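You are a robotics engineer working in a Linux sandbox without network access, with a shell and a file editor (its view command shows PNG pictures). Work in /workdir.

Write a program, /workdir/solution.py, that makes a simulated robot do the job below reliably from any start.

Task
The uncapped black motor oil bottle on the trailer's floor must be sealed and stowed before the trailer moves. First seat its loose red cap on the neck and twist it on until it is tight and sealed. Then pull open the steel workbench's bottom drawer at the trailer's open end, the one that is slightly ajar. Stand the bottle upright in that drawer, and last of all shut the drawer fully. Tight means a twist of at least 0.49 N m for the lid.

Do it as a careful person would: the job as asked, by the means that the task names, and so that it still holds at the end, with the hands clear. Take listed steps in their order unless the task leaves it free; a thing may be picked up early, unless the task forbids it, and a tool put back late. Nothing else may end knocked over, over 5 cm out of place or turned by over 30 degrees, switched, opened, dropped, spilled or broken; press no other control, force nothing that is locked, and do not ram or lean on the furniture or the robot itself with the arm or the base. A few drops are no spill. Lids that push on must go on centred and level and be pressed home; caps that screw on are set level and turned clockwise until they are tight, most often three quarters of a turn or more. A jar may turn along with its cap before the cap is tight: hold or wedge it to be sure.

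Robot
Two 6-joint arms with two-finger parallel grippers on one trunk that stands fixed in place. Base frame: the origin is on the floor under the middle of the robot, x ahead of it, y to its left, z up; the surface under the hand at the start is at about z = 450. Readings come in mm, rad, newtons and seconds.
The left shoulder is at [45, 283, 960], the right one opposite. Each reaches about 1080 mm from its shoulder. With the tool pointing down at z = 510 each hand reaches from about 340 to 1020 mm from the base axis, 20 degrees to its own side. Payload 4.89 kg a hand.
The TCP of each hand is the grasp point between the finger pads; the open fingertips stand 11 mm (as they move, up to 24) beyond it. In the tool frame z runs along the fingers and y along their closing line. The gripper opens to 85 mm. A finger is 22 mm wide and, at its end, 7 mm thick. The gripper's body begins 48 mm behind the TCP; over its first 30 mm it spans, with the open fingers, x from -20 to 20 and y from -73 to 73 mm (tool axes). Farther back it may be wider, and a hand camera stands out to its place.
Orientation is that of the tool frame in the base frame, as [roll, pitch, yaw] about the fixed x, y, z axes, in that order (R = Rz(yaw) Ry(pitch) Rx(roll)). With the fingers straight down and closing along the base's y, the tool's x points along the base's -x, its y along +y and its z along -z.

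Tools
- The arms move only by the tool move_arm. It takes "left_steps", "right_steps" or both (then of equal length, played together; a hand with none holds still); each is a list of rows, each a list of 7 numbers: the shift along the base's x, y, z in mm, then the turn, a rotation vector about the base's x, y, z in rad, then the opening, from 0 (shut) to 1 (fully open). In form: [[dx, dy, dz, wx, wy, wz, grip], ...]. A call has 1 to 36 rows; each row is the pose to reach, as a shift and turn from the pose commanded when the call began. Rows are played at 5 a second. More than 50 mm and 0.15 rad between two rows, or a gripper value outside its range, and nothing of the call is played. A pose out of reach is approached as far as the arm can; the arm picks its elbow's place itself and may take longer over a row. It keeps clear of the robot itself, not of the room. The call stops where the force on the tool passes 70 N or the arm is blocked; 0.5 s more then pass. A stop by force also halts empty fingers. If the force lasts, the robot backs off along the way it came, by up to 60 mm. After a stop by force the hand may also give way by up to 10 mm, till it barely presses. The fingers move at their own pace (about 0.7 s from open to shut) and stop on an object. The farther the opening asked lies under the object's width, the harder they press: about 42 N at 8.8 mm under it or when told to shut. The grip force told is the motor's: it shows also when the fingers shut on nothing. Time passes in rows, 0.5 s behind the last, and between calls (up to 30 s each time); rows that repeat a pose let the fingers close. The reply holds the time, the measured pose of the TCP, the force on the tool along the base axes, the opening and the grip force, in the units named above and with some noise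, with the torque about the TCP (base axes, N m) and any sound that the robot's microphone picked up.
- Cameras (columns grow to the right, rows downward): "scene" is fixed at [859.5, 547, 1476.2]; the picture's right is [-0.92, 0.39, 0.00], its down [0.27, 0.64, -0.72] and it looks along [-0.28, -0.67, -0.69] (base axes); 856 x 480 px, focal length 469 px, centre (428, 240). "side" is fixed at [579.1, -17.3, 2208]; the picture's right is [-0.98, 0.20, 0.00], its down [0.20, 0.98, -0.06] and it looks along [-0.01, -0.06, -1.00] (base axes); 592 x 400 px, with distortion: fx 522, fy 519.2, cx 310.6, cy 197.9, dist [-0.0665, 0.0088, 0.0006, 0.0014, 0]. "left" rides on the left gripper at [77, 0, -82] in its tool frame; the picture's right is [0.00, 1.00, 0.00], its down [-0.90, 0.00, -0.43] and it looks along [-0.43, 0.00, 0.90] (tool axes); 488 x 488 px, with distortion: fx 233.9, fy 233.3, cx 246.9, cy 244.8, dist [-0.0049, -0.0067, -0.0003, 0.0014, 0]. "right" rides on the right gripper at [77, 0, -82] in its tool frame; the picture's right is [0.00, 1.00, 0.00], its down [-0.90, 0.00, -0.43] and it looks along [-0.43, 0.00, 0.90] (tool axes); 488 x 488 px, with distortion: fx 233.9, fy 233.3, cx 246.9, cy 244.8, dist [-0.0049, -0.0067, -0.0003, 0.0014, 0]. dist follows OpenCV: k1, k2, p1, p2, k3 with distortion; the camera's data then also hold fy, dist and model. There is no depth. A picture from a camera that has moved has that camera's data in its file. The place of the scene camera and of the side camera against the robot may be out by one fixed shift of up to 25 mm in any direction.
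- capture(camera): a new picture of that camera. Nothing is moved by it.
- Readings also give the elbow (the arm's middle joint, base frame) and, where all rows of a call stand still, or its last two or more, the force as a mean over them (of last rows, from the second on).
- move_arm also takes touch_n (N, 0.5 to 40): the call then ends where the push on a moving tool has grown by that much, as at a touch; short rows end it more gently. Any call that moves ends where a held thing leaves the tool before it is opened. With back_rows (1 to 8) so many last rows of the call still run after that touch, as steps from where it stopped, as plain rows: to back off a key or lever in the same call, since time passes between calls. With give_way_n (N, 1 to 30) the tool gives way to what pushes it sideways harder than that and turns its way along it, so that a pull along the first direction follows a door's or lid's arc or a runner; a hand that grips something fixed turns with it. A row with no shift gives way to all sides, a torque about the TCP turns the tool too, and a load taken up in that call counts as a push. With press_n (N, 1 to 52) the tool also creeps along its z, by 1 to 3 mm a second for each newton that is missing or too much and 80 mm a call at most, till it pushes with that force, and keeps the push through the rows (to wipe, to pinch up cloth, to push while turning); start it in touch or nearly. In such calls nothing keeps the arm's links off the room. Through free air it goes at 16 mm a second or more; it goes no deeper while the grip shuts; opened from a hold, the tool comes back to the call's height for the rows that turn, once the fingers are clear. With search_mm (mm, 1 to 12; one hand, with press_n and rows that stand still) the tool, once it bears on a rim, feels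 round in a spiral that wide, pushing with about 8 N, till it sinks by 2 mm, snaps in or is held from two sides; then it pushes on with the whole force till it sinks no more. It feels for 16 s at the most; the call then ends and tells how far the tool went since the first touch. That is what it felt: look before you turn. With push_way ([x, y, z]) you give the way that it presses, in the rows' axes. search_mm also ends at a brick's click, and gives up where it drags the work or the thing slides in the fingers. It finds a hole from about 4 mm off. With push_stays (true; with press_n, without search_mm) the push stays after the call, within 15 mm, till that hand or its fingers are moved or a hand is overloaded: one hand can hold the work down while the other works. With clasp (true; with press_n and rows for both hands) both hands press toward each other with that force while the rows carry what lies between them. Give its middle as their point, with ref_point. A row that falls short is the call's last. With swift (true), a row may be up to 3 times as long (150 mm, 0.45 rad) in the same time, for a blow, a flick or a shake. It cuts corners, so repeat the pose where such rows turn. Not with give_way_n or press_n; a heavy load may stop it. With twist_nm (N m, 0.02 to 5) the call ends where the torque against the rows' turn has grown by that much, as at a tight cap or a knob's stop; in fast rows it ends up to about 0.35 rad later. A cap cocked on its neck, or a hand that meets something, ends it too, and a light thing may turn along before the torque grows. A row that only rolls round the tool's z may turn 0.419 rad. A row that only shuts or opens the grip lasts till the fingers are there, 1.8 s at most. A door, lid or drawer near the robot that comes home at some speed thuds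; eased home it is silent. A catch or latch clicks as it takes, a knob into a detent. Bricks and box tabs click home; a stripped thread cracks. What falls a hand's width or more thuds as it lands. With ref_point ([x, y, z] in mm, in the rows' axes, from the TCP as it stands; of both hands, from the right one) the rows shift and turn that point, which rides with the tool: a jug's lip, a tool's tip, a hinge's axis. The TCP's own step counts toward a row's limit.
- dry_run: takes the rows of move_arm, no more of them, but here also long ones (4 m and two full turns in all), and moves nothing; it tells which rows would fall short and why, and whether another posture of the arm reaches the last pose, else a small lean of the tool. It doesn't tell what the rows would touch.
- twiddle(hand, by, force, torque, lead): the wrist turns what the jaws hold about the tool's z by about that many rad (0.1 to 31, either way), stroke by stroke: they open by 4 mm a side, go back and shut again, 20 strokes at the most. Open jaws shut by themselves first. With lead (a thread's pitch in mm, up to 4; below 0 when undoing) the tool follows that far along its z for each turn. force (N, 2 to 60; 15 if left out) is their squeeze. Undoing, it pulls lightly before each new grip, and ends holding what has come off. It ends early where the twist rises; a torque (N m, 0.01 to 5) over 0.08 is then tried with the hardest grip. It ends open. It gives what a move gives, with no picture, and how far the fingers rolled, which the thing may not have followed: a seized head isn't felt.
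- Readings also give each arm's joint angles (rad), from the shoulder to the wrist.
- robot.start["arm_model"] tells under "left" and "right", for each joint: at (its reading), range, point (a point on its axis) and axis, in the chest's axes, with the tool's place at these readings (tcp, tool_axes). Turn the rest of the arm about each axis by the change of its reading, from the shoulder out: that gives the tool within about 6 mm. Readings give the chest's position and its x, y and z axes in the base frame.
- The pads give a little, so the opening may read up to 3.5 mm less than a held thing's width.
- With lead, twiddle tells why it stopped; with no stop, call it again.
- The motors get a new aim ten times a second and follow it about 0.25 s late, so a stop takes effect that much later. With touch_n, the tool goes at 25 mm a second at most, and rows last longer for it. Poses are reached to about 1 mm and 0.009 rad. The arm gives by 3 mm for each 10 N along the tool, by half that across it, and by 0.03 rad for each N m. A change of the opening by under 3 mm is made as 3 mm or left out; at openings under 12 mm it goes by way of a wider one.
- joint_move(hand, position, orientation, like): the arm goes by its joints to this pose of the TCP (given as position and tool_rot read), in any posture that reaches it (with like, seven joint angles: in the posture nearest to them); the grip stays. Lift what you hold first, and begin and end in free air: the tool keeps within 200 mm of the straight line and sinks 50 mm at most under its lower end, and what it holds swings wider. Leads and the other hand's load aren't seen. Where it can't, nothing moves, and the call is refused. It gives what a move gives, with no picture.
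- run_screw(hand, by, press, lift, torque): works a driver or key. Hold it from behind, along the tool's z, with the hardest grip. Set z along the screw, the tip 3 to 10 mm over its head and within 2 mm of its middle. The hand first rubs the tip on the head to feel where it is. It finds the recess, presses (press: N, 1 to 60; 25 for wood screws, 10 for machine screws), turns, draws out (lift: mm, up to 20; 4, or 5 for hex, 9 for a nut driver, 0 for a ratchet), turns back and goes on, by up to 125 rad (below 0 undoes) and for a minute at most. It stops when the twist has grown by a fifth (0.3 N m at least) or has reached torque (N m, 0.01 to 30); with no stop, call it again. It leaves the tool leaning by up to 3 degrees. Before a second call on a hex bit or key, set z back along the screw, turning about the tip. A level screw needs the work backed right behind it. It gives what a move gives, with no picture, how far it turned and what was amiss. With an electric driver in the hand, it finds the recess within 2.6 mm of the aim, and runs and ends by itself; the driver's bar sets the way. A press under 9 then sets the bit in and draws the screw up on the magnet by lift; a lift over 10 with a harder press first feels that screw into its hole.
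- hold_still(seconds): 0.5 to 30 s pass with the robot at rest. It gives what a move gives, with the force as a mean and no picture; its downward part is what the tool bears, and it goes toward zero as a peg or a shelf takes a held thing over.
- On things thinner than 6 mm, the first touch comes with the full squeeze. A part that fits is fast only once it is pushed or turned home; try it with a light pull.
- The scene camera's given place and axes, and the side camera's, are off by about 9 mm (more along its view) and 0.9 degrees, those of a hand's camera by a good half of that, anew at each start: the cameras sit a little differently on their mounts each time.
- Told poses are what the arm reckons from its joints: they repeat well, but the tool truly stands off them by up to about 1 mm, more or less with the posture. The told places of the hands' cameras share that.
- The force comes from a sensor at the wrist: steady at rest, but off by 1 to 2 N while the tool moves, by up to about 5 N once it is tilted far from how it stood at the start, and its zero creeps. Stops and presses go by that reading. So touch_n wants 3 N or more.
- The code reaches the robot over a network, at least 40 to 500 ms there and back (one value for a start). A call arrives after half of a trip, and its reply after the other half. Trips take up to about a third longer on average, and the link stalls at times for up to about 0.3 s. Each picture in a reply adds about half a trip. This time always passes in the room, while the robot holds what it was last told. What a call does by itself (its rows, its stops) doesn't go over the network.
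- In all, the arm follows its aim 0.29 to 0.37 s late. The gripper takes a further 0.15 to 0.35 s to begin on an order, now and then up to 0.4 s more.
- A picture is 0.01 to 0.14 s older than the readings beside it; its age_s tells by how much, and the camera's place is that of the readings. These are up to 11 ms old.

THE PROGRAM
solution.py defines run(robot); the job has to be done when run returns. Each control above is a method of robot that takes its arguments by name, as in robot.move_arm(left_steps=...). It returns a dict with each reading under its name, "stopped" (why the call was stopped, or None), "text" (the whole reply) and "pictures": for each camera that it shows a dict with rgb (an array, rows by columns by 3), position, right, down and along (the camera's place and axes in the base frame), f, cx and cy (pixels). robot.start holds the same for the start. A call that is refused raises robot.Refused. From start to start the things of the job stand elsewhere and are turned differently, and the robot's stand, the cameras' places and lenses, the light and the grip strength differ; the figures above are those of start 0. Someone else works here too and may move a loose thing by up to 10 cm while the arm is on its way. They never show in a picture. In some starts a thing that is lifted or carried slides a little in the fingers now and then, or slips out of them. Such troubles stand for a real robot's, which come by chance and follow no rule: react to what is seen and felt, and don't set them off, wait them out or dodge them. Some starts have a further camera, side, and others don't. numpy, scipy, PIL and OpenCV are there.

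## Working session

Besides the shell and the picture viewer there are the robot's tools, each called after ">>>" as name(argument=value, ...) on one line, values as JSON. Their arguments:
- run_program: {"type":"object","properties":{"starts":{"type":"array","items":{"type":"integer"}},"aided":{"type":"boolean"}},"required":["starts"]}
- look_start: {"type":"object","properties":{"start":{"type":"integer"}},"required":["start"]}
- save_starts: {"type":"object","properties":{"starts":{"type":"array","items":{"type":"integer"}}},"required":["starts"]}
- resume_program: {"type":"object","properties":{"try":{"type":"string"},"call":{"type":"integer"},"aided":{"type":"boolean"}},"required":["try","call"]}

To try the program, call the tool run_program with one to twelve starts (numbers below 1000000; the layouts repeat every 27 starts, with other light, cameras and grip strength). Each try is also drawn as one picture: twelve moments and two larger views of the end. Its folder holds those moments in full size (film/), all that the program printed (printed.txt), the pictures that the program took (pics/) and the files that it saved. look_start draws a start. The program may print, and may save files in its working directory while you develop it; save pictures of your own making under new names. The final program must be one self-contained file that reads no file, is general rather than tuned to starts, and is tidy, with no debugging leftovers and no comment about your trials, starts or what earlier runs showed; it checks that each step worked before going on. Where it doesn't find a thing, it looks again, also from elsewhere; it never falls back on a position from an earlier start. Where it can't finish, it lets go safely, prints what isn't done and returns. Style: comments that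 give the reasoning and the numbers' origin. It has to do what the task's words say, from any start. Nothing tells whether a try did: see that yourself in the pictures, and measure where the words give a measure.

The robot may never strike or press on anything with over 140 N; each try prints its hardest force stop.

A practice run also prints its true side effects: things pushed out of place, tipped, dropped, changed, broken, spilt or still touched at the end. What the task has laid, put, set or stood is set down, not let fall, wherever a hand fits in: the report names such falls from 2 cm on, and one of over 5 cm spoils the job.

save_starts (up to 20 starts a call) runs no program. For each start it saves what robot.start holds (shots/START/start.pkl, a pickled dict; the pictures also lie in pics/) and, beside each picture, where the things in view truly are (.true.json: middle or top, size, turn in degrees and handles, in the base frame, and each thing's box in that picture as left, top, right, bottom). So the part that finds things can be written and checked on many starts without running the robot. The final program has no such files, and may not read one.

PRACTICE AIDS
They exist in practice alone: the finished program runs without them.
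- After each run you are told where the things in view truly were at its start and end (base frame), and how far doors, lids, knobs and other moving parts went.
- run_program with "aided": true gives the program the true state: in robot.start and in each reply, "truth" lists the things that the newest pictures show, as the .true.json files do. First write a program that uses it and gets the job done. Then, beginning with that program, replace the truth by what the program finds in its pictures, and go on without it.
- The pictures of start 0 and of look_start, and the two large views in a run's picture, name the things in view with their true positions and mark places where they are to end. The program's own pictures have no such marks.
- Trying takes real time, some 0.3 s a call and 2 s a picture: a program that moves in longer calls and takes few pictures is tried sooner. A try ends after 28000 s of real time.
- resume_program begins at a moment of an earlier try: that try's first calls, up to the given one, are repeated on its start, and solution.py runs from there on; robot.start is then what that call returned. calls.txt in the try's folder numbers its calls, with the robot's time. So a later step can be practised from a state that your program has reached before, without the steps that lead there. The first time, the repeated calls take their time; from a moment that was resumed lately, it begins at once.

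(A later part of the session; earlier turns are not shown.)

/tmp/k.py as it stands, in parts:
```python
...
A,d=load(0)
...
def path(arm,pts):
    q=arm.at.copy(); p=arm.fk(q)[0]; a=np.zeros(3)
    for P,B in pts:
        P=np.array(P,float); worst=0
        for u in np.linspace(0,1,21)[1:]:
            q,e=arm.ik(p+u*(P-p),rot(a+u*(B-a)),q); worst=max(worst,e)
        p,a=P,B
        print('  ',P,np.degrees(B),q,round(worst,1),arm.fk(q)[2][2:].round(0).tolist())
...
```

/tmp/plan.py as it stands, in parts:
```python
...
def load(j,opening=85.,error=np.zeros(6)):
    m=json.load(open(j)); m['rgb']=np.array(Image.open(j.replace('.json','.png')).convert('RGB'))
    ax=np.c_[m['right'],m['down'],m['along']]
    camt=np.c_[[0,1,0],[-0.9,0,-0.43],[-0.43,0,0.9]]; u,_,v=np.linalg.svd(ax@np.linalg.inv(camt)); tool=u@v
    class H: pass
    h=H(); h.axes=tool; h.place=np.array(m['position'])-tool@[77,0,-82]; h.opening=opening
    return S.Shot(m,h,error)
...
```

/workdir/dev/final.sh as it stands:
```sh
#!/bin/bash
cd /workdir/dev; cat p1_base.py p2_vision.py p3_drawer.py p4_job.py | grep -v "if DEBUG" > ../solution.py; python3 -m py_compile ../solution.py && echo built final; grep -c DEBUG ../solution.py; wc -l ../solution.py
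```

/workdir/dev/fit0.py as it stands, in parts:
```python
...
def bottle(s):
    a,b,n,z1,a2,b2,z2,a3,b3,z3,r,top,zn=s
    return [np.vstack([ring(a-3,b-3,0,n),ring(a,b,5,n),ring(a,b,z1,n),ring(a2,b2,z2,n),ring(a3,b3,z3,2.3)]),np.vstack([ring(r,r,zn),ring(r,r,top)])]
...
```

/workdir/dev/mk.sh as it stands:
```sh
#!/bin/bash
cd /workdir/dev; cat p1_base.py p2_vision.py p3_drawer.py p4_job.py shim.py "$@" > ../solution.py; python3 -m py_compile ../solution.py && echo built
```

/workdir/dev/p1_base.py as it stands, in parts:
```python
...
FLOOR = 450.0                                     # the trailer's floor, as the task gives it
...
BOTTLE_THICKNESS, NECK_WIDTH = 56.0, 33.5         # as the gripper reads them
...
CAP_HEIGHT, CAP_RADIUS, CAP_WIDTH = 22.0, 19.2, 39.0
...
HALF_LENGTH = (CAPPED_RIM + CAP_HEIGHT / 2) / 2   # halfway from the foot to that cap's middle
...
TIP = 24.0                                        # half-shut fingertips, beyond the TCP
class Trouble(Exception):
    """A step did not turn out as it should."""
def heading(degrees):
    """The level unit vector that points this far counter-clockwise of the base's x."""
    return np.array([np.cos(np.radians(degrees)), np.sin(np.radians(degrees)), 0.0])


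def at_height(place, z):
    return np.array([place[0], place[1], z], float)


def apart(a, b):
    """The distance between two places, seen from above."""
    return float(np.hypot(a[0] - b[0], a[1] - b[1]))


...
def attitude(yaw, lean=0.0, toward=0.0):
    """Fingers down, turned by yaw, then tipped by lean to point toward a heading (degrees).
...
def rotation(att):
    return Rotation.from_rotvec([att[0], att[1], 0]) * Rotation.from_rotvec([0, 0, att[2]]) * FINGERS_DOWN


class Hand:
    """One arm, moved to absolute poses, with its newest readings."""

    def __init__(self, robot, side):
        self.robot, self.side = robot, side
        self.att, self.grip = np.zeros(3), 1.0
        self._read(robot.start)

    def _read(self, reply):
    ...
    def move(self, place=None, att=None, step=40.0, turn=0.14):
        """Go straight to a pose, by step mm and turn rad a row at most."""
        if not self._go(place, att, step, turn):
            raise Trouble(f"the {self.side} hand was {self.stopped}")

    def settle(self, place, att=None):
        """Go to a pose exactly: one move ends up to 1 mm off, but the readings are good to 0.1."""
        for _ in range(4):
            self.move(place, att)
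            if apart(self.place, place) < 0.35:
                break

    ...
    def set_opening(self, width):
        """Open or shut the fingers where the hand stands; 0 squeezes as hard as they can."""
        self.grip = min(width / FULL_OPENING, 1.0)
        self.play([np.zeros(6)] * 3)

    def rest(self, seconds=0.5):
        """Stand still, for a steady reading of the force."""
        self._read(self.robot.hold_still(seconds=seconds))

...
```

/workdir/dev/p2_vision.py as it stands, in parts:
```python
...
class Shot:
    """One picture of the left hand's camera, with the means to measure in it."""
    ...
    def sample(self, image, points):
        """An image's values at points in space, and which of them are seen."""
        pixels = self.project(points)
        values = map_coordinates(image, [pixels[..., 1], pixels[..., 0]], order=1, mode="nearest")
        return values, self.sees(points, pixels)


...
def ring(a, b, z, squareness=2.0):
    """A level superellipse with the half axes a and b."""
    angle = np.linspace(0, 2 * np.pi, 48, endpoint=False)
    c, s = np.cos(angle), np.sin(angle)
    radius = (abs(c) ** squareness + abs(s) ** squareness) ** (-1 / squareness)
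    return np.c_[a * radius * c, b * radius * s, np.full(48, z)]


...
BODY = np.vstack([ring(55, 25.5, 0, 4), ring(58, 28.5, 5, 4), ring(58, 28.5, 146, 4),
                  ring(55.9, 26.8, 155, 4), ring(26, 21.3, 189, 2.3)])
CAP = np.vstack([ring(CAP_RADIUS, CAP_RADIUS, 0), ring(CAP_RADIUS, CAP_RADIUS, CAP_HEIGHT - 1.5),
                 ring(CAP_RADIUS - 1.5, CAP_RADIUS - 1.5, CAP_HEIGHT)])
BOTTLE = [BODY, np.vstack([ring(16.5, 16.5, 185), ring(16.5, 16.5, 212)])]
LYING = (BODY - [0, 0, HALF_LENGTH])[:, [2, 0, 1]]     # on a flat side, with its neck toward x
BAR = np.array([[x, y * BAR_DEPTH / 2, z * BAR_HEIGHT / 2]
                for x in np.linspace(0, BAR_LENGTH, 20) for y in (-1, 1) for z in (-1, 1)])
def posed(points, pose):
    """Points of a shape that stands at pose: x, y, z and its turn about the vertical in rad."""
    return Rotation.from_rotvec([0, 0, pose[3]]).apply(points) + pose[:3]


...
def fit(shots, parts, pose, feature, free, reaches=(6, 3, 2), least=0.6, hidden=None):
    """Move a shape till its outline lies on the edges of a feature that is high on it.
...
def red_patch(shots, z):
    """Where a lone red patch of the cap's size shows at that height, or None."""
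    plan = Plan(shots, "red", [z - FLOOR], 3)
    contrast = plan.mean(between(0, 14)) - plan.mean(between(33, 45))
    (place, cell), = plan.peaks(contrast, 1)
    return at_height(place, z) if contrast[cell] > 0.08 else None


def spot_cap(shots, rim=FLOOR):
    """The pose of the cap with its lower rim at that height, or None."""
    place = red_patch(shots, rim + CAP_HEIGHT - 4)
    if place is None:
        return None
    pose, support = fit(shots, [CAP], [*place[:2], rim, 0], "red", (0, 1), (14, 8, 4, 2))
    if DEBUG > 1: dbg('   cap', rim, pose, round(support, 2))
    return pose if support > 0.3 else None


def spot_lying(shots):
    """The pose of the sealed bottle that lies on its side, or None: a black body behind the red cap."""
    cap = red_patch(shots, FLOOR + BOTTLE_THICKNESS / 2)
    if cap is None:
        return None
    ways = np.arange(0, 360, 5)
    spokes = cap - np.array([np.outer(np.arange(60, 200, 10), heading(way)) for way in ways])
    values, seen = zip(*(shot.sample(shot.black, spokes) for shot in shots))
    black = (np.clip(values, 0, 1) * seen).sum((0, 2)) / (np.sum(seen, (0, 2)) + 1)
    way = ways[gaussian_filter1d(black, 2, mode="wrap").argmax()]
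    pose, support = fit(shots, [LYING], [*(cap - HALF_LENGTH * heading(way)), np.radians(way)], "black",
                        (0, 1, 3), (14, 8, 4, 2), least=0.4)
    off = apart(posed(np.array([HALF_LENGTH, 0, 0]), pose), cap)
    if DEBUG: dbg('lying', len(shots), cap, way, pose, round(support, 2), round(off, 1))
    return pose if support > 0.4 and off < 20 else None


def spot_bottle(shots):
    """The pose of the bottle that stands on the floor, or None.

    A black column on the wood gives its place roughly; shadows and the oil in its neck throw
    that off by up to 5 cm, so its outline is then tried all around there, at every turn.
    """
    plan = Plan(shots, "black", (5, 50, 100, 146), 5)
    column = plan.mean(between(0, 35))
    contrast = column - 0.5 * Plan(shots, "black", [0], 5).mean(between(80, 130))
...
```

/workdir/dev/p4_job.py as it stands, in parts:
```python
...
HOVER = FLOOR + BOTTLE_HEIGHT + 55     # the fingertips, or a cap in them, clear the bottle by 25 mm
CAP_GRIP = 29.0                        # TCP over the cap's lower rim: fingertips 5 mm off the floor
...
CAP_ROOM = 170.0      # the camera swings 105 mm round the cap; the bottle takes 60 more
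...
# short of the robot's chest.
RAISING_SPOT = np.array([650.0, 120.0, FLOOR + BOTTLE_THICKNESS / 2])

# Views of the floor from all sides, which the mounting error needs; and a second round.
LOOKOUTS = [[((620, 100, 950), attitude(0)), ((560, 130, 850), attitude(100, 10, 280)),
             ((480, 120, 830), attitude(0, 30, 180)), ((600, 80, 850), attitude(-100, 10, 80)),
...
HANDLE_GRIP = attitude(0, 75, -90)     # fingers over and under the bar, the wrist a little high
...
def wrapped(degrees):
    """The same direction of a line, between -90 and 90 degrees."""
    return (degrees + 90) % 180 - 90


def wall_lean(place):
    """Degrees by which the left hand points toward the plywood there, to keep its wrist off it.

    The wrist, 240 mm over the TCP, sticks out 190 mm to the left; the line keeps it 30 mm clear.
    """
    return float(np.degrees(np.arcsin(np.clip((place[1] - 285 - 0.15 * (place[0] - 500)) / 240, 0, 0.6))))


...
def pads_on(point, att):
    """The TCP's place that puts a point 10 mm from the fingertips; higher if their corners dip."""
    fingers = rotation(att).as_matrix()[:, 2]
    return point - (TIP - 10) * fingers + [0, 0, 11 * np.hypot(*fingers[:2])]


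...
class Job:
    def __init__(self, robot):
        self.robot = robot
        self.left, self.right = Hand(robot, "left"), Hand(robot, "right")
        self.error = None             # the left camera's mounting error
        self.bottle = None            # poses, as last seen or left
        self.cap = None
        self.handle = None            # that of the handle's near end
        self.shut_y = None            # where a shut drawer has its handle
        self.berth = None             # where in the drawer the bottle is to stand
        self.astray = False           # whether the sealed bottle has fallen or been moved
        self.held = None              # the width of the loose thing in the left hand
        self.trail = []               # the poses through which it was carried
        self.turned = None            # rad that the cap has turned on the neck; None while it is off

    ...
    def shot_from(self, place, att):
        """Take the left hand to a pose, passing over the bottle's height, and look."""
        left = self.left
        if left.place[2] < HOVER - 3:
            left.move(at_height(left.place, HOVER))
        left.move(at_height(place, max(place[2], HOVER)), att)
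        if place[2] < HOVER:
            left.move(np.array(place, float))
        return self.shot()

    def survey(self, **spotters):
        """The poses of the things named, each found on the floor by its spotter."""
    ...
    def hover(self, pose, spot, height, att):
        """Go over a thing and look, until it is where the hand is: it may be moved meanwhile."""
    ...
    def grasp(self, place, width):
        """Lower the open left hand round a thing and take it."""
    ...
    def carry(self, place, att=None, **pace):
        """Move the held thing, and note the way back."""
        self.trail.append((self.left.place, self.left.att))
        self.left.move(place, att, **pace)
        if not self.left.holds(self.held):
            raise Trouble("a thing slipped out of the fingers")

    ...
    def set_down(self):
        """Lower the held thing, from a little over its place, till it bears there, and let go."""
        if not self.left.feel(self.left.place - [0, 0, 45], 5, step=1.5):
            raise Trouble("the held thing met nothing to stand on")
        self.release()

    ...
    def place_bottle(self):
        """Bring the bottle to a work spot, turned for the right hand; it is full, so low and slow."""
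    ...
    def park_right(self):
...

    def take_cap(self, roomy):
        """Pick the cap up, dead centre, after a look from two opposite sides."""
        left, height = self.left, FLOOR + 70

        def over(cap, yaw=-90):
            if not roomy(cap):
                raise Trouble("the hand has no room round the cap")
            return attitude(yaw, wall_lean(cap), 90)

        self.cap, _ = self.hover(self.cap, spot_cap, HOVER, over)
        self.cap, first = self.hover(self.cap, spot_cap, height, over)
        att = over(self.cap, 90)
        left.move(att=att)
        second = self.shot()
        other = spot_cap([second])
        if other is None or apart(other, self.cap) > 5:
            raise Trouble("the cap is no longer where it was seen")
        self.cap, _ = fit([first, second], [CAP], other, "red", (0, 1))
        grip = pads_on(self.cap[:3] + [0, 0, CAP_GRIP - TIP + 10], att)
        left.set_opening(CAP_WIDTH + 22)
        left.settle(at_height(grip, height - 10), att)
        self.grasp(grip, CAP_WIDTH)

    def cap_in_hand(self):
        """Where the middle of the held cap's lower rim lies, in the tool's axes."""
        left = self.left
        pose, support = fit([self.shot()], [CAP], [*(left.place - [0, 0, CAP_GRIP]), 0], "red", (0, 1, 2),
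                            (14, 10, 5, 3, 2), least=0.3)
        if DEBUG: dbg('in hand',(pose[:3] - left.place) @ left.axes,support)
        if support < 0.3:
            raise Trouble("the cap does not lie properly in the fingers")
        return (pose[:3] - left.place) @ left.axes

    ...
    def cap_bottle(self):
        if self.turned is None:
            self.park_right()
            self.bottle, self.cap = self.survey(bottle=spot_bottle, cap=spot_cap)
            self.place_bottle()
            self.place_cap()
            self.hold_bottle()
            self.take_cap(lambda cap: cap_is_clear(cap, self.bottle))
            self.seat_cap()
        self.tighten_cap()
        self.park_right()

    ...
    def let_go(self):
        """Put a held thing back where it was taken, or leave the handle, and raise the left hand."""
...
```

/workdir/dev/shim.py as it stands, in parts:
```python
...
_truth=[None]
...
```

View /tmp/m.png

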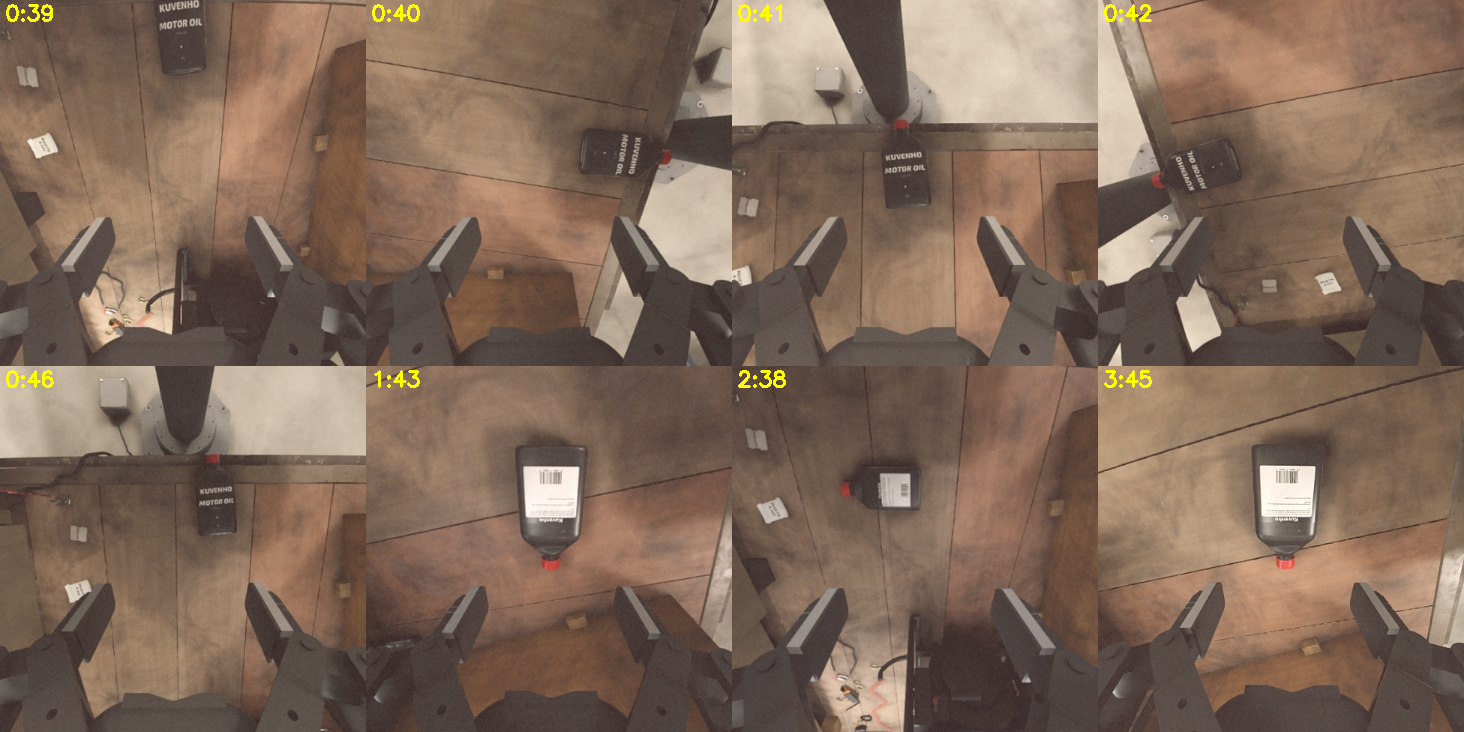

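```bash
cd /workdir/dev && python - <<'EOF'
def between(f,a,b,new):
    s=open(f).read(); i=s.index(a); j=s.index(b,i); open(f,'w').write(s[:i]+new+s[j:])
between('p2_vision.py','def spot_lying','def spot_bottle','''def spot_lying(shots):
    """The pose of the sealed bottle that lies on its side, or None: its outline is tried all round the cap."""
    cap, best = red_patch(shots, FLOOR + BOTTLE_THICKNESS / 2), (None, 0.4)
    for way in range(0, 360, 10) if cap is not None else ():
        rough = [*(cap - HALF_LENGTH * heading(way)), np.radians(way)]
        pose, support = fit(shots, [LYING], rough, "black", (0, 1, 3), (12, 6, 3, 2), least=0.4)
        if support > best[1] and apart(posed(np.array([HALF_LENGTH, 0, 0]), pose), cap) < 20:
            best = pose, support
    if DEBUG: dbg('lying', len(shots), cap, best)
    return best[0]


''')
EOF
cat > t16.py <<'EOF'
import pickle,time,numpy as np,types,sys
DEBUG=1
def dbg(*a): print('     ',*a,end=' ')
exec(open('p1_base.py').read()+open('p2_vision.py').read())
np.set_printoptions(precision=2,suppress=True,linewidth=200)
def shot(p):
    h=types.SimpleNamespace(place=p['left_pose'][0],axes=p['left_pose'][1],opening=p['left_opening']); return Shot(p,h,p['error'])
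for s,sets in ((1,(range(38,43),[43],[44],[38],[40])),(2,(range(38,43),[43],[44])),(3,(range(39,44),[44],[45],[46])),(5,(range(39,44),[39],[40],[41],[42])),(7,(range(38,43),[43],[44]))):
    P=pickle.load(open(f'../runs/024_start{s}/shots.pkl','rb'))
    for idx in sets:
        b=[t for i in idx for t in P[i]['truth'] if t['name']=='motor oil bottle']
        t=time.time(); spot_lying([shot(P[i]) for i in idx]); print(s,list(idx)[0],b and b[0]['centre'],round(time.time()-t,1))
EOF
python t16.py
```

```text
      lying 5 [698. 342. 478.] (array([676.57, 227.59, 478.  ,   1.36]), 0.8303964757709251) 1 38 [677.0, 231.0, 479.0] 1.7
      lying 1 [698. 342. 478.] (array([676.17, 227.67, 478.  ,   1.36]), 0.8488372093023255) 1 43 [677.0, 231.0, 479.0] 0.6
      lying 1 [698. 342. 478.] (array([676.16, 227.79, 478.  ,   1.36]), 0.872093023255814) 1 44 [677.0, 231.0, 479.0] 0.7
      lying 1 [698. 339. 478.] (array([676.79, 227.96, 478.  ,   1.37]), 0.8229166666666666) 1 38 [677.0, 231.0, 479.0] 0.7
      lying 1 None (None, 0.4) 1 40 [677.0, 231.0, 479.0] 0.0
      lying 5 [ 614. -114.  478.] (array([612.55,  -0.52, 478.  ,   4.7 ]), 0.7057692307692308) 2 38 [612.0, -2.0, 479.0] 2.0
      lying 1 [ 614. -108.  478.] (array([612.29,   0.58, 478.  ,   4.71]), 0.7065868263473054) 2 43 [612.0, -2.0, 479.0] 0.7
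      lying 1 [767. 123. 478.] (array([650.21, 118.55, 478.  ,   0.02]), 0.7923497267759563) 2 44 [653.0, 119.0, 479.0] 0.7
      lying 5 [452. 102. 478.] (array([559.36,  74.67, 478.  ,   2.9 ]), 0.735632183908046) 3 39 [557.0, 76.0, 479.0] 2.1
      lying 1 [455. 102. 478.] (array([559.81,  75.44, 478.  ,   2.9 ]), 0.7468354430379747) 3 44 [557.0, 76.0, 479.0] 0.6
      lying 1 [680. 234. 478.] (array([648.24, 121.91, 478.  ,   1.33]), 0.7616279069767442) 3 45 [650.0, 124.0, 479.0] 0.7
      lying 1 [767. 120. 478.] (array([650.35, 116.81, 478.  ,   0.02]), 0.7398843930635838) 3 46 [653.0, 116.0, 479.0] 0.7
      lying 5 [635. 156. 478.] (None, 0.4) 5 39 [640.0, 141.0, 561.0] 2.2
      lying 1 [668. 174. 478.] (None, 0.4) 5 39 [640.0, 141.0, 561.0] 0.6
      lying 1 None (None, 0.4) 5 40 [640.0, 141.0, 561.0] 0.0
      lying 1 [656. 138. 478.] (None, 0.4) 5 41 [640.0, 141.0, 561.0] 0.7
      lying 1 [617. 177. 478.] (None, 0.4) 5 42 [640.0, 141.0, 561.0] 0.7
      lying 5 [674. -78. 478.] (array([607.54,  13.03, 478.  ,   5.37]), 0.6431451612903226) 7 38 [610.0, 11.0, 479.0] 1.8
      lying 1 [680. -78. 478.] (array([608.6 ,  13.24, 478.  ,   5.37]), 0.6726190476190477) 7 43 [610.0, 11.0, 479.0] 0.6
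      lying 1 [764. 123. 478.] (array([648.83, 119.96, 478.  ,  -0.01]), 0.863905325443787) 7 44 [652.0, 120.0, 479.0] 0.7
```

```bash
cd /workdir/dev && cat > inj_capdrop.py <<'EOF'


import zlib
def _run(robot):
    job=Job(robot); left=job.left
    rng=np.random.default_rng(zlib.crc32(robot.start['pictures']['left']['rgb'].tobytes()))
    job.park_right(); job.bottle,job.cap=job.survey(bottle=spot_bottle,cap=spot_cap)
    for h in (30,50,70,100,140,200,260):
        try:
            job.take_cap(lambda c:apart(c,job.bottle)>160)
            tilt=rng.uniform(0,12); way=rng.uniform(0,360)
            left.move(left.place+[0,0,h],left.att+attitude(0,tilt,way)); left.set_opening(85); left.rest(3); job.held=None
            before=job.cap; job.shot_from(at_height(job.cap,HOVER),attitude(90))
            lid=[t for t in _truth[0] if t['name']=='lid']
            print(h,round(tilt),'shot',len(_shots)-1,[(np.round(np.array(t['centre'])-[*before[:2],450]).tolist(),t['size']) for t in lid])
            job.cap,=job.survey(cap=spot_cap) if spot_cap([job.shot()]) is None else [spot_cap([job.shot()])]
        except Trouble as t: print(t); job.let_go(); break
EOF
./mk.sh inj_capdrop.py
```

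```text
built
```

>>> run_program(starts=[1,8,10], aided=true)

```text
start 1: the program ran to its end; ended at 66 s after 37 calls; force stops 0; side effects: none; picture: runs/025_start1/film.png
truly, at the start (base frame, mm): motor oil bottle middle [438.0, 90.0, 561.0], turned 103.0 degrees; steel workbench near bottom drawer middle [713.0, -532.0, 696.0], slid to 40.0 (shut 0.0, open 320.0); steel workbench near bottom drawer inside top [713.0, -595.0, 610.0], turned -180.0 degrees; tie-down strap middle [375.0, -479.0, 975.0]
truly, at the end (base frame, mm): motor oil bottle middle [438.0, 90.0, 561.0], turned 103.0 degrees; steel workbench near bottom drawer middle [713.0, -532.0, 696.0], slid to 40.0 (shut 0.0, open 320.0); steel workbench near bottom drawer inside top [713.0, -595.0, 610.0], turned -180.0 degrees; tie-down strap middle [375.0, -479.0, 975.0]
truly, parts that move: steel workbench near bottom drawer slides from 0 (shut) to 320 (open) mm: 40 at the start, 40 to 40 on the way, 40 at the end
30 12 shot 8 [([-0.0, -17.0, 11.0], [40.0, 40.0, 22.0])]
the hand has no room round the cap

start 8: the program ran to its end; ended at 297 s after 166 calls; force stops 0; side effects: oil bottle/cap was dropped, not set down; picture: runs/025_start8/film.png
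truly, at the start (base frame, mm): motor oil bottle middle [508.0, 22.0, 561.0], turned 96.0 degrees; steel workbench near bottom drawer middle [713.0, -532.0, 696.0], slid to 40.0 (shut 0.0, open 320.0); steel workbench near bottom drawer inside top [713.0, -595.0, 610.0], turned -180.0 degrees; tie-down strap middle [375.0, -479.0, 975.0]
truly, at the end (base frame, mm): motor oil bottle middle [508.0, 22.0, 561.0], turned 96.0 degrees; steel workbench near bottom drawer middle [713.0, -532.0, 696.0], slid to 40.0 (shut 0.0, open 320.0); lid middle [562.0, 270.0, 461.0], turned 113.0 degrees; tie-down strap middle [375.0, -479.0, 975.0]; steel prop stand middle [455.0, 632.0, 710.0], turned -84.0 degrees
truly, parts that move: steel workbench near bottom drawer slides from 0 (shut) to 320 (open) mm: 40 at the start, 40 to 40 on the way, 40 at the end
30 4 shot 8 [([22.0, 3.0, 11.0], [40.0, 40.0, 22.0])]
50 2 shot 14 [([6.0, 0.0, 11.0], [40.0, 40.0, 22.0])]
70 12 shot 20 [([-16.0, 1.0, 11.0], [40.0, 40.0, 22.0])]
100 6 shot 26 [([-10.0, 22.0, 11.0], [40.0, 40.0, 22.0])]
140 4 shot 32 [([38.0, -19.0, 11.0], [40.0, 40.0, 22.0])]
200 1 shot 38 [([26.0, -10.0, 11.0], [40.0, 40.0, 22.0])]
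260 9 shot 44 [([-7.0, 19.0, 11.0], [40.0, 40.0, 22.0])]

start 10: the program ran to its end; ended at 205 s after 131 calls; force stops 0; side effects: none; picture: runs/025_start10/film.png
truly, at the start (base frame, mm): motor oil bottle middle [601.0, -36.0, 561.0], turned 66.0 degrees; steel workbench near bottom drawer middle [713.0, -532.0, 696.0], slid to 40.0 (shut 0.0, open 320.0); steel workbench near bottom drawer inside top [713.0, -595.0, 610.0], turned -180.0 degrees; tie-down strap middle [375.0, -479.0, 975.0]; steel workbench near third drawer middle [713.0, -588.0, 1039.0], slid to 0.0 (shut 0.0, open 320.0); steel workbench near fourth drawer middle [713.0, -586.0, 1148.0], slid to 0.0 (shut 0.0, open 320.0); steel workbench near second drawer middle [713.0, -581.0, 907.0], slid to 0.0 (shut 0.0, open 320.0); steel workbench near top drawer middle [713.0, -588.0, 1258.0], slid to 0.0 (shut 0.0, open 320.0); power cord middle [296.0, -574.0, 716.0]; hitch ball middle [615.0, -446.0, 664.0], turned -160.0 degrees
truly, at the end (base frame, mm): motor oil bottle middle [601.0, -36.0, 561.0], turned 66.0 degrees; steel workbench near bottom drawer middle [713.0, -532.0, 696.0], slid to 40.0 (shut 0.0, open 320.0); steel workbench near bottom drawer inside top [713.0, -595.0, 610.0], turned -180.0 degrees; tie-down strap middle [375.0, -479.0, 975.0]; bottle jack box middle [478.0, 628.0, 1105.0], turned -84.0 degrees; plywood board middle [830.0, 592.0, 880.0], turned -80.0 degrees
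truly, parts that move: steel workbench near bottom drawer slides from 0 (shut) to 320 (open) mm: 40 at the start, 40 to 40 on the way, 40 at the end; steel workbench near third drawer slides from 0 (shut) to 320 (open) mm: 0 at the start, 0 to 0 on the way, 0 at the end; steel workbench near fourth drawer slides from 0 (shut) to 320 (open) mm: 0 at the start, 0 to 0 on the way, 0 at the end; steel workbench near second drawer slides from 0 (shut) to 320 (open) mm: 0 at the start, 0 to 0 on the way, 0 at the end; steel workbench near top drawer slides from 0 (shut) to 320 (open) mm: 0 at the start, 0 to 0 on the way, 0 at the end
30 3 shot 8 [([9.0, -14.0, 11.0], [40.0, 40.0, 22.0])]
50 8 shot 14 [([36.0, -2.0, 11.0], [40.0, 40.0, 22.0])]
70 1 shot 20 [([-9.0, 9.0, 11.0], [40.0, 40.0, 22.0])]
100 5 shot 26 [([19.0, 15.0, 11.0], [40.0, 40.0, 22.0])]
140 10 shot 32 [([2.0, 10.0, 20.0], [40.0, 40.0, 22.0])]
the cap is no longer where it was seen
```

```bash
cd /workdir && python - <<'EOF'
import pickle,numpy as np,cv2
ims=[]
for run,idx in (('025_start8',(6,12,18,24,30,36,42,44)),('025_start10',(6,12,18,24,30,32,35,36))):
    P=pickle.load(open(f'/workdir/runs/{run}/shots.pkl','rb')); print(len(P))
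    for i in idx:
        i=min(i,len(P)-1)
        im=cv2.resize(P[i]['rgb'][190:330,177:317],(183,183),interpolation=cv2.INTER_CUBIC); cv2.putText(im,f'{run[-2:]}:{i}',(5,15),0,.5,(255,255,0),1); ims.append(im)
cv2.imwrite('/tmp/m.png',np.vstack([np.hstack(ims[k:k+8]) for k in (0,8)])[...,::-1])
EOF
```

```text
47
38
```

View /tmp/m.png

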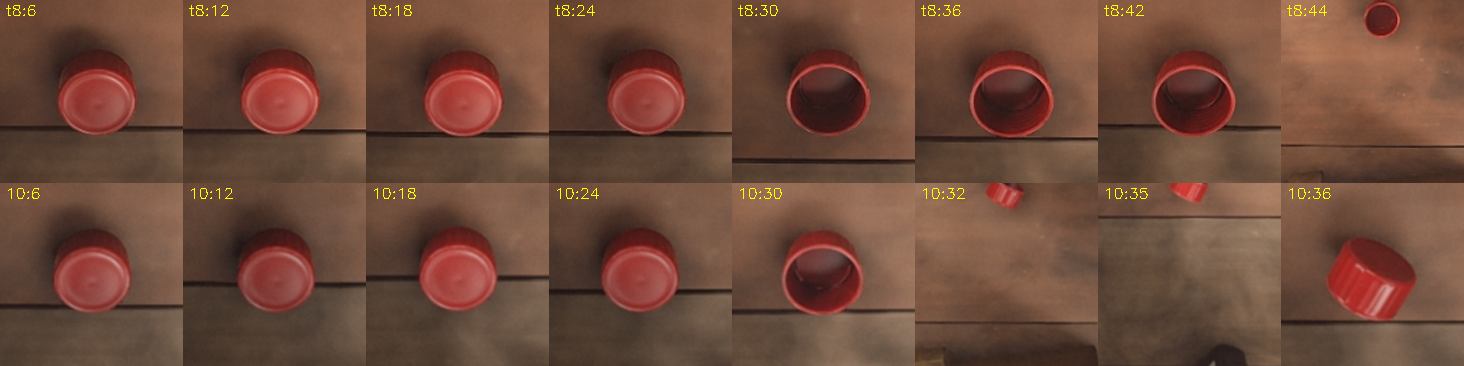

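```bash
cd /workdir/dev && cat > t17.py <<'EOF'
import pickle,time,numpy as np,types,sys,glob
DEBUG=0
exec(open('p1_base.py').read()+open('p2_vision.py').read())
np.set_printoptions(precision=2,suppress=True,linewidth=200)
def shot(p):
    h=types.SimpleNamespace(place=p['left_pose'][0],axes=p['left_pose'][1],opening=p['left_opening']); return Shot(p,h,p['error'])
SIDE=(CAP-[0,0,CAP_HEIGHT/2])[:,[2,0,1]]
def feat(shots):
    place=red_patch(shots,FLOOR+18)
    if place is None: return None
    a=fit(shots,[CAP],[*place[:2],FLOOR,0],'red',(0,1),(14,8,4,2))
    b=max((fit(shots,[SIDE],[*place[:2],FLOOR+CAP_RADIUS,t],'red',(0,1,3),(14,8,4,2)) for t in np.radians(range(0,180,30))),key=lambda f:f[1])
    rings=posed(np.concatenate([ring(r,r,CAP_HEIGHT) for r in range(0,20)]),a[0]).reshape(20,48,3)
    v=np.concatenate([s.sample(s.bright,rings)[0] for s in shots],1)
    return a[1],b[1],np.median(v[4:13])-np.median(v[15:].max(0)),np.degrees(b[0][3])
out=[]
for d in sorted(glob.glob('../runs/01[5-8]_start*')+glob.glob('../runs/024_start*')+glob.glob('../runs/025_start*')):
    try: P=pickle.load(open(d+'/shots.pkl','rb'))
    except: continue
    low=[i for i,p in enumerate(P) if abs(p['left_pose'][0][2]-520)<3]
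    for i in low:
        if i+1 in low and abs(P[i]['left_pose'][1][0,1]-P[i+1]['left_pose'][1][0,1])>1:
            f=feat([shot(P[i]),shot(P[i+1])]); 
            if '025' in d: print(d[8:],i,np.array(f))
            else: out.append(f)
out=np.array(out); print(len(out),out.min(0),np.median(out,0),out.max(0))
EOF
python t17.py
```

```text
025_start1 6 [ 0.72  0.36 -0.15 80.75]
025_start10 6 [ 0.69  0.33 -0.14 78.24]
025_start10 12 [  0.61   0.39  -0.13 132.55]
025_start10 18 [ 0.65  0.34 -0.12 78.47]
025_start10 24 [ 0.7   0.33 -0.13 83.52]
025_start10 30 [ 0.49  0.38 -0.67 53.17]
025_start10 36 [ 0.16  0.62  0.02 63.9 ]
025_start8 6 [  0.64   0.36  -0.12 131.55]
025_start8 12 [  0.69   0.36  -0.13 129.7 ]
025_start8 18 [  0.69   0.34  -0.11 129.92]
025_start8 24 [  0.76   0.38  -0.15 104.35]
025_start8 30 [ 0.46  0.29 -0.66 66.32]
025_start8 36 [ 0.45  0.37 -0.7  67.88]
025_start8 42 [ 0.47  0.36 -0.74 67.21]
37 [ 0.59  0.3  -0.18 38.42] [ 0.68  0.35 -0.11 81.48] [  0.81   0.43  -0.06 135.41]
```

```bash
cd /workdir/dev && python - <<'EOF'
def sub(f,a,b):
    s=open(f).read(); assert s.count(a)==1,(f,a,s.count(a)); open(f,'w').write(s.replace(a,b))
def between(f,a,b,new):
    s=open(f).read(); i=s.index(a); j=s.index(b,i); open(f,'w').write(s[:i]+new+s[j:])
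sub('p1_base.py','''class Hand:''','''def pointing(att):
    """The way that the fingers point."""
    return rotation(att).as_matrix()[:, 2]


class Hand:''')
f='p2_vision.py'
sub(f,'''LYING = (BODY - [0, 0, HALF_LENGTH])[:, [2, 0, 1]]     # on a flat side, with its neck toward x
''','''LYING_BODY = (BODY - [0, 0, HALF_LENGTH])[:, [2, 0, 1]]     # on its side, about its middle, along x
LYING_CAP = (CAP - [0, 0, CAP_HEIGHT / 2])[:, [2, 0, 1]]
''')
sub(f,'[LYING]','[LYING_BODY]')
between(f,'def spot_cap','def spot_lying','''def spot_cap(shots, rim=FLOOR):
    """The pose of the cap with its lower rim at that height, or None.

    On the floor it may also lie on its side; the pose is then that of its middle.
    """
    place, reaches = red_patch(shots, rim + CAP_HEIGHT - 4), (14, 8, 4, 2)
    if place is None:
        return None
    pose, support = fit(shots, [CAP], [*place[:2], rim, 0], "red", (0, 1), reaches)
    if rim == FLOOR:
        lying = max((fit(shots, [LYING_CAP], [*place[:2], FLOOR + CAP_RADIUS, turn], "red", (0, 1, 3), reaches)
                     for turn in np.radians(np.arange(0, 180, 30))), key=lambda trial: trial[1])
        if DEBUG: dbg('   cap', len(shots), pose, round(support, 2), lying)
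        if lying[1] > support + 0.15:     # it has one more freedom, so it has to fit clearly better
            pose, support = lying
    return pose if support > 0.3 else None


def right_side_up(shots, cap):
    """Whether the cap on the floor shows its closed top in these close shots."""
    rings = np.array([posed(ring(radius, radius, CAP_HEIGHT), cap) for radius in range(20)])
    bright = np.hstack([shot.sample(shot.bright, rings)[0] for shot in shots])
    # On this log scale the top is within 0.2 of its rim; the hollow inside is 0.7 darker.
    if DEBUG: dbg('   depth', np.median(bright[4:13]) - np.median(bright[15:].max(0)))
    return cap[2] == FLOOR and np.median(bright[4:13]) > np.median(bright[15:].max(0)) - 0.4


''')
f='p4_job.py'
sub(f,'''    fingers = rotation(att).as_matrix()[:, 2]
    return point - (TIP - 10) * fingers + [0, 0, 11 * np.hypot(*fingers[:2])]''','''    fingers = pointing(att)
    return point - (TIP - 10) * fingers + [0, 0, 11 * np.hypot(*fingers[:2])]''')
sub(f,'''        left = self.left
        fingers = rotation(HANDLE_GRIP).as_matrix()[:, 2]
''','''        left, fingers = self.left, pointing(HANDLE_GRIP)
''')
sub(f,'''            fingers = rotation(att).as_matrix()[:, 2]
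            grip = pose[:3] + HALF_LENGTH * heading(way) - (TIP - 14) * fingers
            if wall_lean(grip - 240 * fingers) > 5:''','''            grip = pose[:3] + HALF_LENGTH * heading(way) - (TIP - 14) * pointing(att)
            if wall_lean(grip - 240 * pointing(att)) > 5:''')
sub(f,'''RAISING_SPOT = np''','''RAISING_SPOT = np''')
sub(f,'''
# Views of the floor''','''
# Where a tumbled cap is turned: within the leaning hand's reach, on either side of the work spots.
TURNING_SPOTS = [np.array([540.0, y, FLOOR + CAP_RADIUS]) for y in (260, 10)]

# Views of the floor''')
sub(f,'''        self.astray = False           #''','''        self.tumbled = False          # whether the cap was seen to lie on its side or its top
        self.astray = False           #''')
between(f,'    def take_cap(','    def cap_in_hand','''    def sight_cap(self, roomy):
        """Look at the cap closely, from two opposite sides: where it lies, and which way up."""
        def over(cap, yaw=-90):
            if not roomy(cap):
                raise Trouble("the hand has no room round the cap")
            return attitude(yaw, wall_lean(cap), 90)

        self.cap, _ = self.hover(self.cap, spot_cap, HOVER, over)
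        self.cap, first = self.hover(self.cap, spot_cap, FLOOR + 70, over)
        self.left.move(att=over(self.cap, 90))
        second = self.shot()
        other, both = spot_cap([second]), spot_cap([first, second])
        if other is None or both is None or apart(other, self.cap) > 5:
            raise Trouble("the cap is no longer where it was seen")
        self.cap, self.tumbled = both, not right_side_up([first, second], both)

    def take_cap(self, roomy):
        """Pick the cap up, dead centre."""
        left = self.left
        self.sight_cap(roomy)
        if self.tumbled:
            raise Trouble("the cap does not lie right side up")
        att = attitude(90, wall_lean(self.cap), 90)
        grip = pads_on(self.cap[:3] + [0, 0, CAP_GRIP - TIP + 10], att)
        left.set_opening(CAP_WIDTH + 22)
        left.settle(at_height(grip, FLOOR + 60), att)
        self.grasp(grip, CAP_WIDTH)

    def turn_cap(self):
        """Bring a tumbled cap right side up, by quarter turns that all go the same way round."""
        left = self.left
        spot = max(TURNING_SPOTS, key=lambda spot: abs(spot[1] - self.bottle[1]))
        for _ in range(7):     # three turns at most, and the moves that bring it into line for them
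            self.sight_cap(lambda cap: apart(cap, self.bottle) > CAP_ROOM - 5 and wall_lean(cap) < 5)
            if not self.tumbled:
                return
            way = wrapped(np.degrees(self.cap[3]))
            ready = apart(self.cap, spot) < 25 and abs(way) < 15
            # Leaning outward, the camera hangs under the hand: 30 degrees keep it off the floor.
            before, after = attitude(way, -60 if ready else 0, way), attitude(0, 30 if ready else 0, 0)
            grip = at_height(self.cap, spot[2]) - (TIP - 10) * pointing(before)
            place, height = spot - (TIP - 10) * pointing(after), FLOOR + 90 if ready else HOVER
            left.move(at_height(grip, FLOOR + 90), before)
            left.set_opening(CAP_WIDTH + 22)
            self.grasp(grip, CAP_WIDTH)
            self.carry(at_height(grip, height))
            self.carry(at_height(place, height), after)
            self.carry(place + [0, 0, 15])
            self.set_down()
            self.cap = np.array([*spot, 0])
        raise Trouble("the cap does not come to lie right side up")

''')
sub(f,'''            self.place_bottle()
''','''            self.place_bottle()
            if self.tumbled:
                self.turn_cap()
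''')
EOF
cat > inj_cap.py <<'EOF'


import zlib
_seat=Job.seat_cap; _done=[]
def _sc(self):
    if _done: return _seat(self)
    _done.append(1)
    rng=np.random.default_rng(zlib.crc32(self.robot.start['pictures']['left']['rgb'].tobytes())); left=self.left
    h=rng.uniform(70,160); tilt=rng.uniform(10,60)
    left.move(left.place+[0,0,h]); left.move(att=attitude(0)); left.move(att=attitude(0,tilt*rng.choice([-1,0.5]),0)); left.set_opening(70); left.rest(3); print('INJECT',round(h),round(tilt))
    raise Trouble('injected')
Job.seat_cap=_sc
Job.open_drawer=Job.stow_bottle=Job.shut_drawer=lambda self:None
EOF
./mk.sh inj_cap.py; cat > /tmp/k3.py <<'EOF'
import sys; sys.path.insert(0,'/tmp')
from k import *
L=A['left']
for y in (260,10):
  for w in (-15,15):
    path(L,[((540,y,700),att(0)),((560,y,540),att(w,-60,w)),((565,y,476),att(w,-60,w)),((533,y,540),att(0,30,0)),((533,y,481),att(0,30,0)),((533,y,950),att(0,30,0))]); print()
EOF
python /tmp/k3.py | cut -c1-150 | awk 'NR%7==3||NR%7==5'
```

```text
built
   [565. 260. 476.] [ 15.53  57.96 -15.  ] [ 0.11  1.52  0.93  1.4   1.7  -0.08] 0.0 [[481.0, 366.0, 984.0], [732.0, 338.0, 683.0], [717.0, 211.0, 683
   [533. 260. 481.] [  0. -30.   0.] [0.07 1.47 2.06 4.05 1.61 0.06] 0.0 [[481.0, 382.0, 1004.0], [335.0, 393.0, 641.0], [326.0, 266.0, 641.0], [462.0
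   [565. 260. 476.] [-15.53  57.96  15.  ] [-0.04  1.47  1.05  1.48  1.38  0.11] 0.0 [[483.0, 430.0, 1001.0], [711.0, 439.0, 683.0], [717.0, 312.0, 68
   [533. 260. 481.] [  0. -30.   0.] [0.07 1.47 2.06 4.05 1.61 0.06] 0.0 [[481.0, 382.0, 1004.0], [335.0, 393.0, 641.0], [326.0, 266.0, 641.0], [462.0
   [565.  10. 476.] [ 15.53  57.96 -15.  ] [0.42 1.84 0.15 0.95 1.43 0.08] 17.1 [[431.0, 246.0, 848.0], [758.0, 99.0, 689.0], [706.0, -17.0, 689.0], [
   [533.  10. 481.] [  0. -30.   0.] [0.61 1.38 1.72 3.54 1.86 0.55] 0.0 [[398.0, 175.0, 1040.0], [411.0, 166.0, 648.0], [338.0, 62.0, 648.0], [462.0,
   [565.  10. 476.] [-15.53  57.96  15.  ] [0.3  1.64 0.63 1.3  1.09 0.3 ] 0.0 [[464.0, 290.0, 932.0], [751.0, 202.0, 680.0], [714.0, 81.0, 680.0], [6
   [533.  10. 481.] [  0. -30.   0.] [0.61 1.38 1.72 3.54 1.86 0.55] 0.0 [[398.0, 175.0, 1040.0], [411.0, 166.0, 648.0], [338.0, 62.0, 648.0], [462.0,
```

>>> run_program(starts=[8,9,10,11,12,13], aided=true)

```text
start 8: the program ran to its end; ended at 309 s after 152 calls; force stops 0; side effects: none; picture: runs/026_start8/film.png
truly, at the start (base frame, mm): motor oil bottle middle [508.0, 22.0, 561.0], turned 96.0 degrees; steel workbench near bottom drawer middle [713.0, -532.0, 696.0], slid to 40.0 (shut 0.0, open 320.0); steel workbench near bottom drawer inside top [713.0, -595.0, 610.0], turned -180.0 degrees; tie-down strap middle [375.0, -479.0, 975.0]
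truly, at the end (base frame, mm): motor oil bottle middle [588.0, 73.0, 561.0], turned -135.0 degrees; steel workbench near bottom drawer middle [713.0, -532.0, 696.0], slid to 40.0 (shut 0.0, open 320.0); tie-down strap middle [375.0, -479.0, 975.0]
truly, parts that move: steel workbench near bottom drawer slides from 0 (shut) to 320 (open) mm: 40 at the start, 40 to 40 on the way, 40 at the end
Trouble: the left hand was stopped in row 8 (left hand): the held thing left the tool; the commanded pose is now the measured one.
Trouble: the cap does not lie right side up.
Trouble: the hand has no room round the cap.
Trouble: the hand has no room round the cap.
Trouble: the hand has no room round the cap.
Not done: cap the bottle, open the drawer, stand the bottle in the drawer, shut the drawer.

start 9: the program ran to its end; ended at 491 s after 267 calls; force stops 0; side effects: none; picture: runs/026_start9/film.png
truly, at the start (base frame, mm): motor oil bottle middle [748.0, 128.0, 561.0], turned -167.0 degrees; steel workbench near bottom drawer middle [713.0, -532.0, 696.0], slid to 40.0 (shut 0.0, open 320.0); steel workbench near bottom drawer inside top [713.0, -595.0, 610.0], turned -180.0 degrees; tie-down strap middle [375.0, -479.0, 975.0]
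truly, at the end (base frame, mm): motor oil bottle middle [591.0, 75.0, 561.0], turned -136.0 degrees; steel workbench near bottom drawer middle [713.0, -532.0, 696.0], slid to 40.0 (shut 0.0, open 320.0); lid middle [591.0, 75.0, 666.0], turned -43.0 degrees; tie-down strap middle [375.0, -479.0, 975.0]
truly, parts that move: steel workbench near bottom drawer slides from 0 (shut) to 320 (open) mm: 40 at the start, 40 to 40 on the way, 40 at the end; generator starter handle slides from 0 (shut) to 280 (open) mm: -0 at the start, -0 to -0 on the way, -0 at the end; generator ignition switch turns from 0 (shut) to 50 (open) degrees: -0 at the start, -0 to -0 on the way, -0 at the end
INJECT 125 46
Trouble: injected.
Trouble: the cap does not lie right side up.
The cap is tight: 0.74 N m.
The job is done.

start 10: the program ran to its end; ended at 315 s after 183 calls; force stops 0; side effects: none; picture: runs/026_start10/film.png
truly, at the start (base frame, mm): motor oil bottle middle [601.0, -36.0, 561.0], turned 66.0 degrees; steel workbench near bottom drawer middle [713.0, -532.0, 696.0], slid to 40.0 (shut 0.0, open 320.0); steel workbench near bottom drawer inside top [713.0, -595.0, 610.0], turned -180.0 degrees; tie-down strap middle [375.0, -479.0, 975.0]; steel workbench near third drawer middle [713.0, -588.0, 1039.0], slid to 0.0 (shut 0.0, open 320.0); steel workbench near fourth drawer middle [713.0, -586.0, 1148.0], slid to 0.0 (shut 0.0, open 320.0); steel workbench near second drawer middle [713.0, -581.0, 907.0], slid to 0.0 (shut 0.0, open 320.0); steel workbench near top drawer middle [713.0, -588.0, 1258.0], slid to 0.0 (shut 0.0, open 320.0); power cord middle [296.0, -574.0, 716.0]; hitch ball middle [615.0, -446.0, 664.0], turned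 -160.0 degrees
truly, at the end (base frame, mm): motor oil bottle middle [735.0, 106.0, 561.0], turned 49.0 degrees; steel workbench near bottom drawer middle [713.0, -532.0, 696.0], slid to 40.0 (shut 0.0, open 320.0); steel workbench near bottom drawer inside top [713.0, -595.0, 610.0], turned -180.0 degrees; tie-down strap middle [375.0, -479.0, 975.0]; lid middle [735.0, 106.0, 666.0], turned -40.0 degrees
truly, parts that move: steel workbench near bottom drawer slides from 0 (shut) to 320 (open) mm: 40 at the start, 40 to 40 on the way, 40 at the end; steel workbench near third drawer slides from 0 (shut) to 320 (open) mm: 0 at the start, 0 to 0 on the way, 0 at the end; steel workbench near fourth drawer slides from 0 (shut) to 320 (open) mm: 0 at the start, 0 to 0 on the way, 0 at the end; steel workbench near second drawer slides from 0 (shut) to 320 (open) mm: 0 at the start, 0 to 0 on the way, 0 at the end; steel workbench near top drawer slides from 0 (shut) to 320 (open) mm: 0 at the start, 0 to 0 on the way, 0 at the end
INJECT 119 38
Trouble: injected.
The cap is tight: 0.72 N m.
The job is done.

start 11: the program ran to its end; ended at 259 s after 146 calls; force stops 0; side effects: none; picture: runs/026_start11/film.png
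truly, at the start (base frame, mm): motor oil bottle middle [701.0, 167.0, 561.0], turned -91.0 degrees; steel workbench near bottom drawer middle [713.0, -532.0, 696.0], slid to 40.0 (shut 0.0, open 320.0); steel workbench near bottom drawer inside top [713.0, -595.0, 610.0], turned -180.0 degrees; tie-down strap middle [375.0, -479.0, 975.0]; bottle jack box middle [478.0, 628.0, 1105.0], turned -84.0 degrees; plywood board middle [830.0, 592.0, 880.0], turned -80.0 degrees
truly, at the end (base frame, mm): motor oil bottle middle [588.0, 75.0, 561.0], turned -135.0 degrees; steel workbench near bottom drawer middle [713.0, -532.0, 696.0], slid to 40.0 (shut 0.0, open 320.0); steel workbench near bottom drawer inside top [713.0, -595.0, 610.0], turned -180.0 degrees; lid middle [588.0, 75.0, 666.0], turned -62.0 degrees; tie-down strap middle [375.0, -479.0, 975.0]
truly, parts that move: steel workbench near bottom drawer slides from 0 (shut) to 320 (open) mm: 40 at the start, 40 to 40 on the way, 40 at the end; generator starter handle slides from 0 (shut) to 280 (open) mm: -0 at the start, -0 to -0 on the way, -0 at the end
INJECT 130 31
Trouble: injected.
The cap is tight: 0.69 N m.
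The job is done.

start 12: the program ran to its end; ended at 475 s after 258 calls; force stops 0; side effects: none; picture: runs/026_start12/film.png
truly, at the start (base frame, mm): motor oil bottle middle [517.0, 12.0, 561.0], turned 156.0 degrees; steel workbench near bottom drawer middle [713.0, -532.0, 696.0], slid to 40.0 (shut 0.0, open 320.0); tie-down strap middle [375.0, -479.0, 975.0]
truly, at the end (base frame, mm): motor oil bottle middle [586.0, 76.0, 561.0], turned -135.0 degrees; steel workbench near bottom drawer middle [713.0, -532.0, 696.0], slid to 40.0 (shut 0.0, open 320.0); tie-down strap middle [375.0, -479.0, 975.0]
truly, parts that move: steel workbench near bottom drawer slides from 0 (shut) to 320 (open) mm: 40 at the start, 40 to 40 on the way, 40 at the end
INJECT 94 48
Trouble: injected.
Trouble: the cap is no longer where it was seen.
Trouble: the cap is no longer where it was seen.
Trouble: the cap is no longer where it was seen.
Trouble: the cap is no longer where it was seen.
Not done: cap the bottle, open the drawer, stand the bottle in the drawer, shut the drawer.

start 13: the program ran to its end; ended at 553 s after 303 calls; force stops 0; side effects: none; picture: runs/026_start13/film.png
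truly, at the start (base frame, mm): motor oil bottle middle [698.0, 57.0, 561.0], turned -50.0 degrees; steel workbench near bottom drawer middle [713.0, -532.0, 696.0], slid to 40.0 (shut 0.0, open 320.0); steel workbench near bottom drawer inside top [713.0, -595.0, 610.0], turned -180.0 degrees; tie-down strap middle [375.0, -479.0, 975.0]
truly, at the end (base frame, mm): motor oil bottle middle [590.0, 77.0, 561.0], turned 45.0 degrees; steel workbench near bottom drawer middle [713.0, -532.0, 696.0], slid to 40.0 (shut 0.0, open 320.0); steel workbench near bottom drawer inside top [713.0, -595.0, 610.0], turned -180.0 degrees; lid middle [590.0, 77.0, 666.0], turned -41.0 degrees; tie-down strap middle [375.0, -479.0, 975.0]
truly, parts that move: steel workbench near bottom drawer slides from 0 (shut) to 320 (open) mm: 40 at the start, 40 to 40 on the way, 40 at the end
INJECT 113 46
Trouble: injected.
Trouble: the cap does not lie right side up.
Trouble: the cap is no longer where it was seen.
The cap is tight: 0.69 N m.
The job is done.
```

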